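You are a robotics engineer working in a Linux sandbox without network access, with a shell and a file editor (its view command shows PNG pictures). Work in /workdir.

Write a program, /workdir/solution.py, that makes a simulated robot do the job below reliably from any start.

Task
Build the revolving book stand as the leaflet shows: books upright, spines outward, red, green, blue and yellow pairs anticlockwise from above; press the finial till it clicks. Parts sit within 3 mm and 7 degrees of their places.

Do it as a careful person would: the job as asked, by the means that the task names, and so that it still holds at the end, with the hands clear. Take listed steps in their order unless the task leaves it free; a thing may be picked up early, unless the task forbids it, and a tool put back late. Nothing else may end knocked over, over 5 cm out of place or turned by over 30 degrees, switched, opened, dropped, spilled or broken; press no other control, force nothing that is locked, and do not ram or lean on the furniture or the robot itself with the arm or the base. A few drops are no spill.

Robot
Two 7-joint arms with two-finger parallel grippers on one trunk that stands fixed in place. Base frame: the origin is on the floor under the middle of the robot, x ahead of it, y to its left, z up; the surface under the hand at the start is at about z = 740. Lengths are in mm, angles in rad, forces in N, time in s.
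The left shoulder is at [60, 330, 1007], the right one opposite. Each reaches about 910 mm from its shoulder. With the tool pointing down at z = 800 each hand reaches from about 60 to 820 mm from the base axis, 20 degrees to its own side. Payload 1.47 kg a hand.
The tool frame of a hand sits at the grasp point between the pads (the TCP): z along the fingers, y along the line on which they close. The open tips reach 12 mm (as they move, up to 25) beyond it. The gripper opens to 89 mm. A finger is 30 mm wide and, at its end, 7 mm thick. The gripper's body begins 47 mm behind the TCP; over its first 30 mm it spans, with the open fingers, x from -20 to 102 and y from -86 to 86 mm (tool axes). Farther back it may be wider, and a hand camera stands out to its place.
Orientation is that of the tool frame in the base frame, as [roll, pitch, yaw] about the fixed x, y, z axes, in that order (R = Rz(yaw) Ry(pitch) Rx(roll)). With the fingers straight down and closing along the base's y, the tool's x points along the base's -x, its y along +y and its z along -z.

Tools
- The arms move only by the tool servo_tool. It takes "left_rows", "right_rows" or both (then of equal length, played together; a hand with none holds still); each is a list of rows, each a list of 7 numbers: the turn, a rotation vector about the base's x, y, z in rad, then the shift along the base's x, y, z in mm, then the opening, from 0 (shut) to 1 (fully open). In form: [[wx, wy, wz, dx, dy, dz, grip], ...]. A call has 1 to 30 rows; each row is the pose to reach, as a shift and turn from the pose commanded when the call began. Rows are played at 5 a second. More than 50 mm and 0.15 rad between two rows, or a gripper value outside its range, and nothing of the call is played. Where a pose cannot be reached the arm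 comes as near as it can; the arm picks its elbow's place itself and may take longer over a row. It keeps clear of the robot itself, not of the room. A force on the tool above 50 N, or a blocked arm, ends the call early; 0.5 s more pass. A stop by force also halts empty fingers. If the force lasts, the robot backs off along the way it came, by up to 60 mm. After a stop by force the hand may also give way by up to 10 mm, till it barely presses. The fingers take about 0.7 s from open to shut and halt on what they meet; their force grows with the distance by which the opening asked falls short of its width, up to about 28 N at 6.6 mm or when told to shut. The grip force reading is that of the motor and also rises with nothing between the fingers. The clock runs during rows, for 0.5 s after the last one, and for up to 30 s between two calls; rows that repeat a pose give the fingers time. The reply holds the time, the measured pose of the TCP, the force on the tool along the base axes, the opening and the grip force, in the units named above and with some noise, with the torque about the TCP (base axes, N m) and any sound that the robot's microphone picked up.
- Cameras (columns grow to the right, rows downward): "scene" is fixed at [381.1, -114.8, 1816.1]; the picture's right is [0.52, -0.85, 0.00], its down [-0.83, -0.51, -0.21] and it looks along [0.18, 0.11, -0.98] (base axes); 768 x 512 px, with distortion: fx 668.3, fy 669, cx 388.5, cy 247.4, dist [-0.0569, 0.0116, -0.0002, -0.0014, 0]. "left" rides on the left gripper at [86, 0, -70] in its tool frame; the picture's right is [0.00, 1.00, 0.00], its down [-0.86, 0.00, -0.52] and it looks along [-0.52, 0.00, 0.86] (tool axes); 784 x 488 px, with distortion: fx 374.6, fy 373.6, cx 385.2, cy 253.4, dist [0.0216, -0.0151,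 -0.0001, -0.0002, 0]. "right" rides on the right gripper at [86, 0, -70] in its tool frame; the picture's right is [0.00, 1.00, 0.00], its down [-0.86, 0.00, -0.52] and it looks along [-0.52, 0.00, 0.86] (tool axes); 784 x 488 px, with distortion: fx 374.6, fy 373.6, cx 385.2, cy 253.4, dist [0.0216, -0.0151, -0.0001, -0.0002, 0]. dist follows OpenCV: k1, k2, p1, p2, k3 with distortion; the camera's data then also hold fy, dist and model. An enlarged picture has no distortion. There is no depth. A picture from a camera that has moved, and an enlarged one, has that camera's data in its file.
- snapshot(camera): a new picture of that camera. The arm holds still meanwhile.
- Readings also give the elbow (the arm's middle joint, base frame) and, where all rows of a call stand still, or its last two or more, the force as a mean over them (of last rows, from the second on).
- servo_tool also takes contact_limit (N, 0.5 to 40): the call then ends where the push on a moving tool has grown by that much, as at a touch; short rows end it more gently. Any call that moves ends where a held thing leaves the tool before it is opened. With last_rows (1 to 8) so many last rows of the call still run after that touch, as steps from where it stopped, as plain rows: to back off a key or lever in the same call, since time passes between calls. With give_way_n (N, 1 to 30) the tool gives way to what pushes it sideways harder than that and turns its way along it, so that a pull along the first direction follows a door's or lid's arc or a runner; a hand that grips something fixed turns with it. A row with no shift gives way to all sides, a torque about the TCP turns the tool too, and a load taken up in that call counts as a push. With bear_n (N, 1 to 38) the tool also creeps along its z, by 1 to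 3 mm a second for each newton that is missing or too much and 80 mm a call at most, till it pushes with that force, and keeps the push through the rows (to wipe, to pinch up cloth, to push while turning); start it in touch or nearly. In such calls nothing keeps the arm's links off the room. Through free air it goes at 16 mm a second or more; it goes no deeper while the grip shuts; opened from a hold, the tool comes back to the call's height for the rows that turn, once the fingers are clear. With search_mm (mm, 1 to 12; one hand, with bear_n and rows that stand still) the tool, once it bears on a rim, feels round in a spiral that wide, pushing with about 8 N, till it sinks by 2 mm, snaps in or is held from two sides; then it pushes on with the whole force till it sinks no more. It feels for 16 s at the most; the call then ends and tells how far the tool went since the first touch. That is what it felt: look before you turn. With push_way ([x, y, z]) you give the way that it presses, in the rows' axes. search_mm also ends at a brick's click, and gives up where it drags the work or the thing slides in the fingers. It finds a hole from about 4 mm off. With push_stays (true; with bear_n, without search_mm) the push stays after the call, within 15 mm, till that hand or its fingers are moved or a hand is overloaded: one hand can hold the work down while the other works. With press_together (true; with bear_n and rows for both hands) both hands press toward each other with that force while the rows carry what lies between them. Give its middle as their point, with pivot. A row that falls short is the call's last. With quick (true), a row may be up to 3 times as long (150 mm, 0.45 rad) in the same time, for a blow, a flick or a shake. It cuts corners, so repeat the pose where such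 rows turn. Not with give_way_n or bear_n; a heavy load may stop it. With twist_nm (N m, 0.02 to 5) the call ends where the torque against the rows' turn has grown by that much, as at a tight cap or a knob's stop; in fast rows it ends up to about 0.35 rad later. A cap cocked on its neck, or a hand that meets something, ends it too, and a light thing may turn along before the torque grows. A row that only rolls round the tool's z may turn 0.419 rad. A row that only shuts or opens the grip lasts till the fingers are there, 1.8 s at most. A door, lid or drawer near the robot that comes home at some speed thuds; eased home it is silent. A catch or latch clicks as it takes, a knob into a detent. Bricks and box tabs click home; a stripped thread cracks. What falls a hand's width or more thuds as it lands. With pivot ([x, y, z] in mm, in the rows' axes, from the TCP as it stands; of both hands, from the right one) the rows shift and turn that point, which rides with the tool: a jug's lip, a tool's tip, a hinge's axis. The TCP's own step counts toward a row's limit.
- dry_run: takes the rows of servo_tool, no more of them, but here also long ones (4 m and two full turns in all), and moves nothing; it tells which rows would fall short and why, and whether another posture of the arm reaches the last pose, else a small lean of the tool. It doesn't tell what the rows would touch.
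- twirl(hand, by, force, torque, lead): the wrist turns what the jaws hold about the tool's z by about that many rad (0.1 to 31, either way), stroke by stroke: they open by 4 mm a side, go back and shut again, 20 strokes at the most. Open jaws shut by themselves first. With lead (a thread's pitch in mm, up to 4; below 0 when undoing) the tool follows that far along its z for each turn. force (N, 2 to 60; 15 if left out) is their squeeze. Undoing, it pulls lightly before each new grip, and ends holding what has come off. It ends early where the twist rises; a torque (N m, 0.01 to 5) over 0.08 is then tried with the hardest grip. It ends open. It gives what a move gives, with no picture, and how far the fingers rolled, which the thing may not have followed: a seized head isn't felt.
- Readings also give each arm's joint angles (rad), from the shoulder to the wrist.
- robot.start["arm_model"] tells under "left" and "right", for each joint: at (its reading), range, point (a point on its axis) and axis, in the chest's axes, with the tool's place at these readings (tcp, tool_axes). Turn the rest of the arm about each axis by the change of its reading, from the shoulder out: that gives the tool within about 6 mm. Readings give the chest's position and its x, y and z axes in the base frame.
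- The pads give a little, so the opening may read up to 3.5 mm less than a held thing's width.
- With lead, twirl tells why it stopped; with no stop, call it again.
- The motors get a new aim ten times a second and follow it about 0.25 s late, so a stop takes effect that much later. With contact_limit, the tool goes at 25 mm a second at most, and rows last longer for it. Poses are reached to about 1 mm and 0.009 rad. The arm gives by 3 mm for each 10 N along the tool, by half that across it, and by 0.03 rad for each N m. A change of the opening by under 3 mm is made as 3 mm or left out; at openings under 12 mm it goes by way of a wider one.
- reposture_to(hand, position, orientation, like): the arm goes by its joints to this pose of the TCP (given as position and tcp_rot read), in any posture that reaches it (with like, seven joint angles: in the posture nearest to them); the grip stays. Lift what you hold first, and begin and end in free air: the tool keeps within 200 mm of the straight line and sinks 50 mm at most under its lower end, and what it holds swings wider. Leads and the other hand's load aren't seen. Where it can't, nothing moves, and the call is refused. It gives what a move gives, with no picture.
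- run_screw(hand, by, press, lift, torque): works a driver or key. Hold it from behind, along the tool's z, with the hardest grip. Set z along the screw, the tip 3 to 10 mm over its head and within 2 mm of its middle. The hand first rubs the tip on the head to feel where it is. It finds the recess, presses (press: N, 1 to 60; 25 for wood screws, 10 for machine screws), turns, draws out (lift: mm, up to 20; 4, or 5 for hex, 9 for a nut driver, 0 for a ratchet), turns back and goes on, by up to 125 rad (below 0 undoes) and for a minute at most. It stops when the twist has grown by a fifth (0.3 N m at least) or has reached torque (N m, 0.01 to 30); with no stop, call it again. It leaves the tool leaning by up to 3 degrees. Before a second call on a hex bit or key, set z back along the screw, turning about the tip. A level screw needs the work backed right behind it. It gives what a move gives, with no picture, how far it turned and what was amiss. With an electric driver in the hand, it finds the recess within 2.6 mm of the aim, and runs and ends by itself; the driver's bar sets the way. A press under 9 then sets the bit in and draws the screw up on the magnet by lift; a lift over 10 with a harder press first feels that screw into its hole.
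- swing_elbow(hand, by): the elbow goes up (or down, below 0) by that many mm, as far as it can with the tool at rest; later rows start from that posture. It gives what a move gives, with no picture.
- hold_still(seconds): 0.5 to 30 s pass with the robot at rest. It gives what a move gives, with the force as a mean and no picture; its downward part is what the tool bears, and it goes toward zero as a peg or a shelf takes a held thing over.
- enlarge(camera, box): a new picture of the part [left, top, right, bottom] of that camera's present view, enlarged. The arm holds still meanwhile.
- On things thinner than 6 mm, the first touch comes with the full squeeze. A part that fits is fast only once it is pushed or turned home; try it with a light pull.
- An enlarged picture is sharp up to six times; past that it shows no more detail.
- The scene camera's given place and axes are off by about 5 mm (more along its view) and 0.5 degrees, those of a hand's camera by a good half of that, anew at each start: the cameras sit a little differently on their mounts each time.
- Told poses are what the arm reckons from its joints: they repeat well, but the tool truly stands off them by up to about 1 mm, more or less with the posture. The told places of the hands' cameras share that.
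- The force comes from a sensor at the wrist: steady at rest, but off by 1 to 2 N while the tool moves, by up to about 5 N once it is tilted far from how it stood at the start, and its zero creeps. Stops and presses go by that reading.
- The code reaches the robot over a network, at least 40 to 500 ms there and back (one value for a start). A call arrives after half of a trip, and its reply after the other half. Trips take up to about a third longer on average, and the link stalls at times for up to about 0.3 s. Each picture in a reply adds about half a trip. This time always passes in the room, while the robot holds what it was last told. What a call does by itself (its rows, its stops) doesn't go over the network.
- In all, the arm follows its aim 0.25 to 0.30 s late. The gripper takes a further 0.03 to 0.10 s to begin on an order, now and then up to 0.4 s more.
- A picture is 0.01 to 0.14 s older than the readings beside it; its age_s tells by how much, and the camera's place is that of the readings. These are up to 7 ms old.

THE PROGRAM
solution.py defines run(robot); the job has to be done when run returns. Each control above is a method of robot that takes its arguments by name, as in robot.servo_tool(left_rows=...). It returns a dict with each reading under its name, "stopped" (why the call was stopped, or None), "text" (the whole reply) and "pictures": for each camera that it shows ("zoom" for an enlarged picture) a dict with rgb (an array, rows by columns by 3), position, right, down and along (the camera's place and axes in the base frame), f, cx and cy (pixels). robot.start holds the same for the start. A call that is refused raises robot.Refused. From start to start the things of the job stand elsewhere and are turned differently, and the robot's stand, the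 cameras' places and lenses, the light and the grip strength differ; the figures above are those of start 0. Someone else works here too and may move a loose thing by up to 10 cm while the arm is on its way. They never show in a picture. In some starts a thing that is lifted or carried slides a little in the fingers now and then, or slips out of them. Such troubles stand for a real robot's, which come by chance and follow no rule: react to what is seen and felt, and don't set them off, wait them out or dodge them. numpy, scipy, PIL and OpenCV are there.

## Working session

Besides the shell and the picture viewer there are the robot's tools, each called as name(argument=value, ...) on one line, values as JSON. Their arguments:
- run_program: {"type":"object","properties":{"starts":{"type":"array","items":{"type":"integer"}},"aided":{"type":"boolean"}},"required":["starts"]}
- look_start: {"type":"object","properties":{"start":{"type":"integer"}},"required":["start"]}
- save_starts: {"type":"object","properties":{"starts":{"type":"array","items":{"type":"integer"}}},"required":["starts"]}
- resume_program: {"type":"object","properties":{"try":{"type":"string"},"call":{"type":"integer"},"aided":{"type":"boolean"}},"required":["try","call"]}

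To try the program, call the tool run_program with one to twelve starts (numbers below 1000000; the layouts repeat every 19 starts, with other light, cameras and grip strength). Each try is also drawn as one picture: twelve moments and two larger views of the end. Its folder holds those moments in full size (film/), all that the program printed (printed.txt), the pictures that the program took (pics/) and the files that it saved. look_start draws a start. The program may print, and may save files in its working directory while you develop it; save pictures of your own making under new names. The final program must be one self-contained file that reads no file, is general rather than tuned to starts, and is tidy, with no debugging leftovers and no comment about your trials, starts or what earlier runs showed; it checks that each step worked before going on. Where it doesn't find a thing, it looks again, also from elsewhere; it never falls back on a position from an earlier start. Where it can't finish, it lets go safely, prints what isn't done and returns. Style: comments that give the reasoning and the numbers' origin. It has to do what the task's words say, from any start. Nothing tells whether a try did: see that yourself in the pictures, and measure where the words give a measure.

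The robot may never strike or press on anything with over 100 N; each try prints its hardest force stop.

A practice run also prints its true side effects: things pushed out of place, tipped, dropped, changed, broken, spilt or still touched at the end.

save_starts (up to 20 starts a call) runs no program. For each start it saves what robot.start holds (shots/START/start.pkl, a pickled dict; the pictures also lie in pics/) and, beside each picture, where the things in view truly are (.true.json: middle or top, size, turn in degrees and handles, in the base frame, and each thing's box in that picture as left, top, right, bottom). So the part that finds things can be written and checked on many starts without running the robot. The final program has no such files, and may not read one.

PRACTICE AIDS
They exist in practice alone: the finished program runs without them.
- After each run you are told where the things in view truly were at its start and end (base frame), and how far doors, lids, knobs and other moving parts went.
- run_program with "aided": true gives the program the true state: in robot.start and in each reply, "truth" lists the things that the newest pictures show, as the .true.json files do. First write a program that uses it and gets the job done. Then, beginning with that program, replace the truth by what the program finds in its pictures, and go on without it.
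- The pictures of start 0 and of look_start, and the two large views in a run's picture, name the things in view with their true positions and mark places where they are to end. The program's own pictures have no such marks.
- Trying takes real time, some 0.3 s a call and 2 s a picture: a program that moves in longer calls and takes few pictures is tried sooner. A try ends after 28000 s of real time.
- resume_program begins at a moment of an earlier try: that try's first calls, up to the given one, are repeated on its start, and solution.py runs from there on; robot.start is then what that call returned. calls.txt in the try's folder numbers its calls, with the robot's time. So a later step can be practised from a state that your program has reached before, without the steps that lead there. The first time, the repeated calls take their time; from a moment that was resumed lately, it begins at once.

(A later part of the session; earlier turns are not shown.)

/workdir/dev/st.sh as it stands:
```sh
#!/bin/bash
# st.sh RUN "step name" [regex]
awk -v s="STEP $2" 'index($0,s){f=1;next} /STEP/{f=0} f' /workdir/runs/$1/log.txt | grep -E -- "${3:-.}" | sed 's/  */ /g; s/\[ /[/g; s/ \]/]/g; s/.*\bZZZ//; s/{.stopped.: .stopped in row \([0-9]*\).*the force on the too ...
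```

```bash
cd /workdir && W=190 dev/st.sh 038_start135 "partition 3" 'PRINT|PICK|STEP|RESTOCK|SEE_LOAD|LOWER' | awk 'NR<=24 || /PRINT|PICK|RESTOCK/' | head -60;  W=190 dev/st.sh 038_start135 "partition 4" 'PRINT|PICK|STEP|RESTOCK|SEE_LOAD|LOWER'; W=190 dev/st.sh 038_start135 "red book 2" 'PRINT|PICK|STEP|RESTOCK|SEE_|LOWER' | head -40
```

```text
195 299 PICK partition [348.2 147.68 753.06] yaw 90.36 lean [-0. -0.] up [0. -0. 1.] bottom 753.16 grasp [348.2 147.68 840.67] yaw -89.64 lean [0. 0.] w 5.00 room 15.00 cost 0.00 set 0.00
207 317 SEE_LOAD partition n 32 moved [0.15 0.04 -0.05] [-0.11 0.12 0.02]
210 319 SEE_LOAD partition n 32 moved [-0.3 -0.01 1.13] [0.04 -0.02 -0.02]
217 326 LOWER partition None [445.22 -31.98 778.6] 771.81
218 326 SEE_LOAD partition n 32 moved [2.87 0.34 2.5] [-0.24 2.11 -0.05]
225 333 LOWER partition None [445.99 -31.72 782.88] 771.81
226 333 SEE_LOAD partition n 32 moved [0.06 0.26 0.15] [-0.24 -0.05 0.1]
233 340 LOWER partition None [446.7 -31.4 782.52] 771.81
234 340 SEE_LOAD partition n 32 moved [0.09 -0.04 0.03] [0.01 0.04 0.07]
237 342 SEE_LOAD partition n 32 moved [0.01 -0.14 0.03] [0.27 -0.01 -0.44]
244 349 LOWER partition None [449.59 -22.38 782.46] 771.82
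245 349 SEE_LOAD partition n 32 moved [-0.09 0.05 0.01] [-0.01 0.07 -0.06]
252 356 LOWER partition None [449.04 -23.73 782.75] 771.82
253 356 SEE_LOAD partition n 32 moved [-0.02 -0.17 0.07] [0.05 0.05 0.24]
260 363 LOWER partition None [449.64 -23.47 782.48] 771.82
261 363 SEE_LOAD partition n 32 moved [0.07 0.04 0.02] [-0.07 0.1 0.16]
264 366 SEE_LOAD partition n 32 moved [0.02 -0.11 -0.01] [0.09 0.05 0.09]
271 372 LOWER partition None [451.31 -19.26 782.17] 772.05
272 372 SEE_LOAD partition n 32 moved [-0.16 0.1 0.01] [-0.07 0.02 0.05]
279 379 LOWER partition None [451.52 -20.9 782.58] 772.05
280 379 SEE_LOAD partition n 32 moved [0.08 0.02 0.06] [-0.02 0.04 0.02]
287 386 LOWER partition None [452.77 -19.91 782.61] 772.05
288 386 SEE_LOAD partition n 32 moved [-0.09 0.02 -0.01] [-0.02 -0.04 -0.01]
291 388 SEE_LOAD partition n 32 moved [0.13 -0.08 0.08] [0.04 0.12 0.02]
398 490 PRINT partition 3,attempt 1: the partition does not go into the deck
418 522 RESTOCK missing [] 3 post [350. -174. 751.] 0; post [338. -230. 751.] 0; post [314. -339. 751.] -0; post [326. -284. 750.] 0; blue book [522. -208. 747.] 165; yellow book [377. -238.
423 535 PICK partition [348.01 145.79 769.97] yaw 89.73 lean [-0. 0.] up [-0. -0. 1.] bottom 770.07 grasp [348.01 145.79 857.58] yaw 89.73 lean [0. -0.] w 5.00 room 15.00 cost 0.00 set 0.00
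636 731 PRINT partition 3,attempt 2: the partition does not go into the deck
655 765 RESTOCK missing [] 3 post [350. -174. 751.] 0; post [338. -230. 751.] 0; post [314. -339. 751.] -0; post [326. -284. 750.] 0; blue book [522. -208. 747.] 165; yellow book [377. -238.
657 768 PRINT partition 3,attempt 3: the partition is not where it was seen
667 782 RESTOCK missing [('partition',None)] 3 post [350. -174. 751.] 0; post [338. -230. 751.] 0; post [314. -339. 751.] -0; post [326. -284. 750.] 0; blue book [522. -208. 747.] 165; yello
681 810 RESTOCK missing [] 3 finial [539. 118. 758.] 38 up [-0.99 0. -0.1]; partition [410. 136. 744.] -90; post [350. -174. 751.] 0; post [338. -230. 751.] 0; post [314. -339. 751.] -0; pos
688 833 PICK partition [306.51 144.46 747.9] yaw 89.78 lean [-0. 0.] up [-0. -0. 1.] bottom 748.00 grasp [306.51 144.46 835.51] yaw 89.78 lean [0. -0.] w 5.00 room 15.00 cost 0.00 set 0.00
717 865 PRINT partition 4,attempt 1: the partition is not where it was seen
726 878 RESTOCK missing [('partition',None)] 3 finial [539. 118. 758.] 38 up [-0.99 0. -0.1]; post [350. -174. 751.] 0; post [338. -230. 751.] 0; post [314. -339. 751.] -0; post [326. -284. 
742 906 RESTOCK missing [('partition',None)] 3 finial [541. 117. 758.] 39 up [-0.99 0. -0.12]; post [350. -174. 751.] 0; post [338. -230. 751.] 0; post [314. -339. 751.] -0; post [326. -284.
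754 933 RESTOCK missing [] 3 partition [436. 156. 755.] 10 up [0.04 -1. 0.01]; finial [541. 117. 758.] 39 up [-0.99 0. -0.12]; post [349. -175. 752.] 0; post [338. -229. 751.] -0; post [314.
766 957 PICK partition [437.71 144.4 766.44] yaw 176.66 lean [-89.85 -0.07] up [-0.04 -1. 0.] bottom 762.97 grasp [401.33 145.23 789.67] yaw -179.93 lean [60.16 -1.01] w 51.70 room 12.08 cos
789 1001 LOWER partition None [676.27 242.02 739.62] 739.97
801 1020 PICK partition [677.59 242.06 739.9] yaw -91.66 lean [-0. -0.] up [-0. 0. 1.] bottom 740.00 grasp [677.59 242.06 827.51] yaw 88.34 lean [0. 0.] w 5.00 room 15.00 cost 0.00 set 0.00
814 1038 SEE_LOAD partition n 21 moved [0.1 0.11 -0.1] [0.01 -0.08 -0.05]
817 1040 SEE_LOAD partition n 21 moved [0.02 0.05 -0.05] [-0.02 -0.09 -0.05]
825 1048 LOWER partition None [481.43 -1.59 771.04] 771.96
983 1232 PICK red book [511.3 -266.12 752.47] yaw 170.85 lean [-0. -0.] up [-0. -0. 1.] bottom 752.47 grasp [492.05 -263.02 829.39] yaw 170.85 lean [0. 0.] w 24.00 room 15.00 cost 0.00 set 0
996 1255 SEE_LOAD red book n 30 moved [0. 0.31 0.06] [0.33 -0.14 0.18]
1000 1260 SEE_LOAD red book n 30 moved [-0.02 -0.38 -0.22] [-0.44 -0.09 -0.1]
1003 1263 LOWER red book None [530.08 20.82 784.06] 780.23
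1004 1263 SEE_LOAD red book n 30 moved [0.07 0.2 -0.13] [-0.17 -0. 0.02]
1006 1266 LOWER red book None [530.14 21.46 784.3] 780.23
1007 1266 SEE_LOAD red book n 30 moved [0.05 0.03 -0.08] [-0.04 -0.01 -0.03]
1010 1269 LOWER red book None [530.08 21.37 784.38] 780.23
1011 1269 SEE_LOAD red book n 30 moved [0.03 0.04 -0.04] [-0.03 0. 0.]
1014 1272 LOWER red book None [529.84 21.6 784.42] 780.23
1015 1272 SEE_LOAD red book n 30 moved [-0.01 0.01 0.01] [-0.01 -0. -0.01]
1015 1272 PRINT red book 2,attempt 1: the red book does not go down onto the deck
1025 1296 LOWER red book None [511.5 -266.06 752.74] 752.47
1037 1312 RESTOCK missing [] 3 finial [539. 117. 759.] 38 up [-1. -0. -0.09]; blue book [521. -208. 748.] 166; yellow book [377. -238. 749.] -83; yellow book [582. -345. 738.] 78; blue book 
1043 1326 PICK red book [510.78 -265.29 748.] yaw 171.05 lean [-0. -0.] up [-0. -0. 1.] bottom 748.00 grasp [491.51 -262.25 824.92] yaw 171.05 lean [0. 0.] w 24.00 room 15.00 cost 0.00 set 0
1056 1350 SEE_LOAD red book n 32 moved [-0.09 -0.21 0.04] [0.05 -0.18 0.07]
1060 1356 SEE_LOAD red book n 32 moved [-0.02 0.2 -0.04] [-0.17 -0.08 0.01]
1064 1360 LOWER red book None [529.64 21.14 779.68] 779.94
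1065 1360 SEE_LOAD red book n 32 moved [0.01 0.11 -0.08] [-0.09 -0.03 -0.03]
1072 1371 SEE_BOOK [22.33 0.24 0.26] yaw -0.13 lean [-0.15 -0.09]
1078 1382 SEE_BOOK [0.54 0.05 0.19] yaw -0.18 lean [0.09 -0.06]
```

```bash
cd /workdir && ls src dev | head -100 && wc -l src/* && cat src/20_hand.py
```

```text
dev:
_cfg.py
a.png
acc.py
acc2.py
arm.py
b.png
base0.py
book.png
c.png
ck.py
cks.py
collect.py
cols.py
drive.py
e1.py
e2.py
e3.py
ed.py
exp1.py
exp2.py
f2.py
f_load.py
go.sh
harness.py
leaf.py
lg.sh
m1.png
m2.png
m3.png
meas1.py
mini.py
mk.sh
mk_loads.py
mont.py
off.py
ov.py
p.txt
post.png
show.py
sol.py
src_011
st.sh
t1.py
t_b.py
t_book.py
t_c.py
t_cal.py
t_col.py
t_fall.py
t_fall2.py
t_find.py
t_fit.py
t_fix.py
t_fix2.py
t_label.py
t_load.py
t_near.py
t_near2.py
t_near3.py
t_p73.py
t_pages.py
t_part.py
t_pg.py
t_post.py
t_post129.py
t_post2.py
t_reach.py
t_spine.py
t_stock.py
t_table.py
tries.py
v_load.py
vis0.py
x_askew.py
x_old.py
x_resync.py
x_room.py

src:
10_base.py
12_shapes.py
14_view.py
16_find.py
20_hand.py
25_grasp.py
30_bench.py
40_job.py
   120 src/10_base.py
   248 src/12_shapes.py
   226 src/14_view.py
   304 src/16_find.py
   292 src/20_hand.py
   146 src/25_grasp.py
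   501 src/30_bench.py
   477 src/40_job.py
  2314 total
# ---------------------------------------------------------------------------------------------
# One arm with its gripper and camera.
# ---------------------------------------------------------------------------------------------

# Fingertips and loads cross the table at this height, which clears the finished stand.
CROSSING = SPINDLE_TOP + 25


class Hand:
    """One arm, moved by whole poses in the base frame."""

    def __init__(self, robot, side):
        self.robot, self.side, self.sign = robot, side, 1 if side == "left" else -1
        self.mount = Pose()             # how the camera truly sits, in its told axes
        self.balance = np.ones(3)
        self.thing = self.held = None   # the load, and its pose in the tool frame
        self.grasp = self.trace = None  # how it was taken, and where its edges showed just then
        self.asked_opening = FULL_OPENING
        self.clicked = False
        self.read(robot.start)
        self.aim = self.pose            # rows count from the commanded pose, so it is tracked here
        self.wide = View(robot.start["pictures"][side], self)
        self.from_camera = self.wide.told.inverse() @ self.pose

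    def read(self, reply):
        def value(name):
            return reply[f"{self.side}_{name}"]
        self.reply = reply
        self.note(Pose(value("position"), Rotation.from_euler("xyz", value("tcp_rot")).as_matrix()))
        self.force, self.twist = np.array(value("ft_force"), float), value("moment")[2]
        self.opening = float(value("opening"))
        self.joints = np.array(value("joint angles"), float)
        self.clicked |= any(sound in str(reply.get("heard")) for sound in ("snap", "click"))

    def note(self, pose):
        self.pose = pose
        if self.thing:
            self.thing.pose = pose @ self.held

    def look(self, points=None):
        """A new view. The arm still settles by some 0.3 mm after a move, which the camera's place tells."""
        picture = self.picture(points)
        camera = camera_pose(picture)
        self.from_camera = self.from_camera.toward(camera.inverse() @ self.pose, 0.1)
        self.note(camera @ self.from_camera)
        return View(picture, self)

    def picture(self, points):
        """Enlarged round the given points, if there are any."""
        if points is not None:
            pixels = self.wide.project((self.wide.tool @ self.pose.inverse())(points))
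            size = np.array(self.wide.size, float)
            low, high = np.clip(pixels.min(0) - 25, 0, size), np.clip(pixels.max(0) + 25, 0, size)
            half = size / 2 * max(((high - low) / size).max(), 1 / 6)
            if half[0] < 0.45 * size[0]:
                middle = np.clip((low + high) / 2, half, size - half)
                box = np.r_[middle - half, middle + half].tolist()
                return self.robot.enlarge(camera=self.side, box=box)["pictures"]["zoom"]
        return self.robot.snapshot(camera=self.side)["pictures"][self.side]

    def bearing(self, point):
        d = point - SHOULDER[self.side]
        return np.arctan2(d[1], d[0])

    def beside(self, tool, by):
        """The pose shifted along its closing line, to the side nearer the shoulder."""
        return tool.shifted(tool.R[:, 1] * np.copysign(by, tool.R[:, 1] @ (SHOULDER[self.side] - tool.p)))

    def spare_reach(self, tool):
        """By the arm's model the wrist lies 247 mm behind the TCP and 76 mm toward the shoulder,
        and at most 649 mm from it."""
        along, way = tool.R[:, 2], tool.p - 247 * tool.R[:, 2] - SHOULDER[self.side]
        return 649 - np.hypot(way @ along, norm(np.cross(way, along)) - 76)

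    def within_reach(self, tool):
        for _ in range(3):
            tool = tool.shifted(turn_z(self.bearing(tool.p))[:, 0] * min(self.spare_reach(tool) - 6, 0))
        return tool

    def wrist(self, tool=None):
        """The last joint's angle, anticlockwise from above, now or foreseen for a pose. It is zero
        with the camera facing away from the forearm and ends at 3.05 rad either way."""
        now = self.joints[6] * self.sign
        if tool is None:
            return now
        return wrap(now + tool.yaw - self.aim.yaw - self.bearing(tool.p) + self.bearing(self.aim.p))

    def strain(self, tool):
        """How awkward a pose is. The wrist bends with ease only to point the tool away from the arm."""
        ahead, aside, _ = tool.R[:, 2] @ turn_z(self.bearing(tool.p))
        return abs(self.wrist(tool)) + 3 * abs(aside) + 6 * max(-ahead, 0)

    def room(self, points, tool, opening):
        """The least margin of a pose, up to 15 mm: to these points, the table, and the arm's limits."""
        own = tool.inverse()(points)
        near = np.vstack([points[((own > (-68, -101, -315)) & (own < (125, 101, 40))).all(1)], np.zeros(3)])
        return min(15, clearance(near, tool, opening), lowest(tool, BODY_BOXES) - TRAY,
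                   self.spare_reach(tool) - 4, 50 * (2.95 - abs(self.wrist(tool))))

    def find_way(self, points, grasp):
        """Whether the way out of a grasp is free: 28 mm along it, then up. From under the edge of
        a deck it has to lead back along the fingers."""
        for grasp.way in (grasp.way, -grasp.R[:, 2]):
            if all(self.room(points, grasp.shifted(grasp.way * min(far, 28) + UP * max(far - 28, 0)), grasp.opening) > 0.5
                   for far in range(14, 150, 14)):
                return True
        return False

    def rows(self, poses):
        """Poses as rows, whose turns run on smoothly past half a revolution."""
        rows, by = [], np.zeros(3)
        for pose in poses:
            short = turn_vector(pose.R @ self.aim.R.T)
            by = short if norm(short - by) < PI else short - 2 * PI * unit(short)
            rows.append(np.r_[by.round(3), (pose.p - self.aim.p).round(1), self.asked_opening / FULL_OPENING])
        return np.array(rows)

    def reaches(self, tool):
        """On the way to a tilted pose the wrist may pass straight and swing to its end, so the robot is asked."""
        if tool.R[2, 2] < -0.95:
            return True
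        start = self.lifted(self.aim)
        rows = self.rows([start, *self.leg(start, self.lifted(tool), 220)[::-3][::-1], tool])
        return "fall short" not in self.robot.dry_run(**{f"{self.side}_rows": rows.tolist()})["text"]

    def best_of(self, rated, margin):
        """The best of some rated poses, or one up to `margin` worse if only that is in reach."""
        rated = sorted(rated, key=lambda pair: -pair[0])[:20]
        return next((tool for worth, tool in rated if worth > rated[0][0] - margin and self.reaches(tool)), rated[0][1])

    def play(self, poses, **options):
        """Plays poses as rows; True if a touch or a force stopped them."""
        while poses:
            rows, poses, start = self.rows(poses[:20]), poses[20:], self.aim
            self.read(self.robot.servo_tool(**{f"{self.side}_rows": rows.tolist()}, **options))
            by, shift, stopped = rows[-1, :3], rows[-1, 3:6], self.reply["stopped"] or ""
            if self.thing and (self.opening < self.grasp.width / 2 or "left the tool" in stopped):
                thing, self.thing, self.aim = self.thing, None, self.pose
                raise Trouble(f"the {thing} slipped out of the fingers")
            if stopped and "contact_limit" not in options:
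                self.aim = self.pose
            else:
                # After a touch the commanded pose lies on the line, as far along as the tool got.
                share = (self.pose.p - start.p) @ shift / (shift @ shift + 1e-9) if stopped else 1
                self.aim = Pose(start.p + share * shift, turn(np.clip(share, 0, 1) * by) @ start.R)
            if stopped:
                return True
        return False

    def leg(self, start, stop, speed, via=()):
        """A way in steps of one row, turning in the sense that keeps the wrist off its end."""
        by = self.wrist(stop) - self.wrist(start) + self.bearing(stop.p) - self.bearing(start.p)
        lean = turn_vector(turn_z(-by) @ stop.R @ start.R.T)
        corners = np.vstack([start.p, *via, stop.p])
        run = np.r_[0, np.linalg.norm(np.diff(corners, axis=0), axis=1).cumsum()]
        count = int(max(run[-1] / (speed / 5), np.hypot(by, norm(lean)) / 0.14)) + 1
        return [self.within_reach(Pose([np.interp(share * run[-1], run, axis) for axis in corners.T],
                                       turn_z(share * by) @ turn(share * lean) @ start.R))
                for share in np.arange(1, count + 1) / count]

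    def go(self, stop, via=(), speed=220.0, opening=None):
        """Moves through free air, by way of the points `via`. If the arm falls short it is off
        the planned way, so it feels its way over the rest."""
        if opening is not None:
            self.asked_opening = opening
        poses, force = self.leg(self.aim, stop, speed, via), self.force
        for care in ({}, {"contact_limit": 8}):
            if self.play(poses + poses[-1:], **care):
                raise Trouble(f"the {self.side} arm was stopped: {self.reply['stopped']}")
            if norm(self.pose.p - self.aim.p) < 5 and self.pose.angle_to(self.aim) < 0.04:
                # Readings scatter round the commanded pose, so leaning on them keeps the reckoning true.
                self.aim = self.aim.toward(self.pose, 0.15)
                return
            self.aim = self.pose
            if norm(self.force) > norm(force) + 8:
                raise Trouble(f"the {self.side} arm met something")
            self.ease()
            poses = self.leg(self.aim, stop, speed / 2)
        raise OutOfReach(f"the {self.side} arm fell short of its aim")

    def feel(self, tool, speed, limit):
        """Moves until the push has grown by `limit`; True if it did."""
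        return self.play(self.leg(self.aim, tool, speed), contact_limit=limit)

    def set_opening(self, opening):
        self.asked_opening = min(opening, FULL_OPENING)
        self.play([self.aim])

    def lifted(self, tool, level=CROSSING):
        """The pose raised till fingers, camera and load are above a level."""
        low = lowest(tool, finger_boxes(18) + BODY_BOXES)
        if self.thing:
            low = min(low, self.thing.at(tool @ self.held).bottom)
        return tool.shifted(UP * max(level - low, 0))

    def rise(self, level=CROSSING):
        if self.lifted(self.aim, level).p[2] > self.aim.p[2] + 1:
            self.go(self.lifted(self.aim, level))

    def travel(self, tool, opening=None):
        """Up, across and down."""
        self.rise()
        if abs(self.joints[4]) > 2.4 or (abs(self.joints[2]) > PI / 2 and not self.thing):
            # Forearm or upper arm has turned over. That can be undone with the hand near the shoulder.
            near = tool_pose(SHOULDER[self.side] + 300 * turn_z(self.bearing(self.aim.p))[:, 0], heading_of(self.aim))
            near = self.lifted(near, CROSSING + 50)
            self.play(self.leg(self.aim, near, 200))
            self.raise_elbow()
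            self.straighten(near)
        self.ease()
        self.go(self.lifted(tool), opening=opening)
        self.ease()
        if tool.p[2] < self.aim.p[2] - 1:
            self.go(tool)

    def ease(self):
        """The elbow creeps sideways, most of all in tilted work, till some joint meets its end.
        The roll of the upper arm and of the forearm, zero with the elbow upright, tell of that."""
        upper, fore = abs(self.joints[[2, 4]])
        if (upper > 0.6 or fore > 0.3) and upper < PI / 2:
            self.raise_elbow()

    def raise_elbow(self):
        with suppress(self.robot.Refused):
            self.read(self.robot.swing_elbow(hand=self.side, by=150))

    def straighten(self, tool):
        """Goes by the joints to a pose, with the elbow upright over the arm."""
        bearing = self.bearing(tool.p)
        like = [-self.sign * bearing, 0.0, 0.0, 2.0, 0.0, 1.0, self.sign * wrap(heading_of(tool) - bearing)]
        try:
            self.read(self.robot.reposture_to(
                hand=self.side, position=tool.p.tolist(), like=[float(a) for a in like],
                orientation=Rotation.from_matrix(tool.R).as_euler("xyz").tolist()))
            self.aim = self.pose if self.reply["stopped"] else tool
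        except self.robot.Refused:
            self.go(tool)

    def hold(self, pose):
        """Notes that the load is now at this pose."""
        self.thing.pose, self.held = pose, self.pose.inverse() @ pose

    def slid(self, by):
        """Where the load would be after sliding by about so many mm. It sinks, and if it hangs to
        one side it swings down too; friction holds it as if at 19 mm from the pads' middle."""
        down = -self.pose.R[2] * (1, 0, 1)
        swing = np.cross(self.held(self.thing.shape.middle) - PADS, down) * (0, 1, 0) / 19 ** 2
        return nudged(self.pose, np.r_[down, swing] * by / (1 + 50 * norm(swing)), PADS) @ self.held

    def holding_at(self, goal):
        """The tool's pose that puts the load at `goal`."""
        return goal @ self.held.inverse()

    def settle(self, goal, within=0.6):
        """Brings the load's underside to `goal`. The joints move in steps worth up to 1 mm, while
        the readings are good to 0.1 mm, so the aim is nudged till a step falls near enough."""
        self.go(self.holding_at(goal), speed=120)
        for _ in range(4):
            miss = at_height(goal.p - self.thing.pose.p, 0)
            if norm(miss) < within:
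                break
            self.play([self.aim.shifted(0.5 * miss)])

    def lower(self, z, limit=4.0):
        """Lowers the load till it rests, which should be at the height `z`. Stops come 0.3 s late,
        so the first and last millimetres, where a touch is likely, go slowly."""
        for stop, speed, push in ((max(self.thing.pose.p[2] - 9, z + 4), 7, limit), (z + 4, 25, 2 * limit),
                                  (z - 4, 7, limit)):
            way = self.thing.pose.p[2] - stop
            if way > 1 and self.feel(self.aim.shifted(-UP * way), speed, push):
                break

    def draw_out(self, way, idle_force, idle_twist):
        """Lifts the load in short steps. Twisted by half a degree, a part binds in its rack and would
        take the tray along, so the hand yields whenever it bears 2 N more than the part's weight."""
        start, thing = self.aim, self.thing
        for _ in range(14):
            pull, risen = self.force - idle_force, (self.aim.p - start.p) @ way
            if -pull[2] > WEIGHTS.get(thing.shape, 0.5) + 2:
                self.go(Pose(self.aim.p - min(risen, 5) * way + at_height(0.2 * pull, 0),
                             turn_z(0.004 * np.sign(self.twist - idle_twist)) @ self.aim.R))
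            elif risen < 22:
                self.go(self.aim.shifted(way * (4 + risen)), speed=60)
            else:
                return
        self.feel(start, 15, WEIGHTS.get(thing.shape, 0.5) + 12)
        self.release()
        raise Trouble(f"the {thing} is stuck")

    def release(self, opening=None):
        self.thing = None
        self.set_opening(opening or self.grasp.opening)
```

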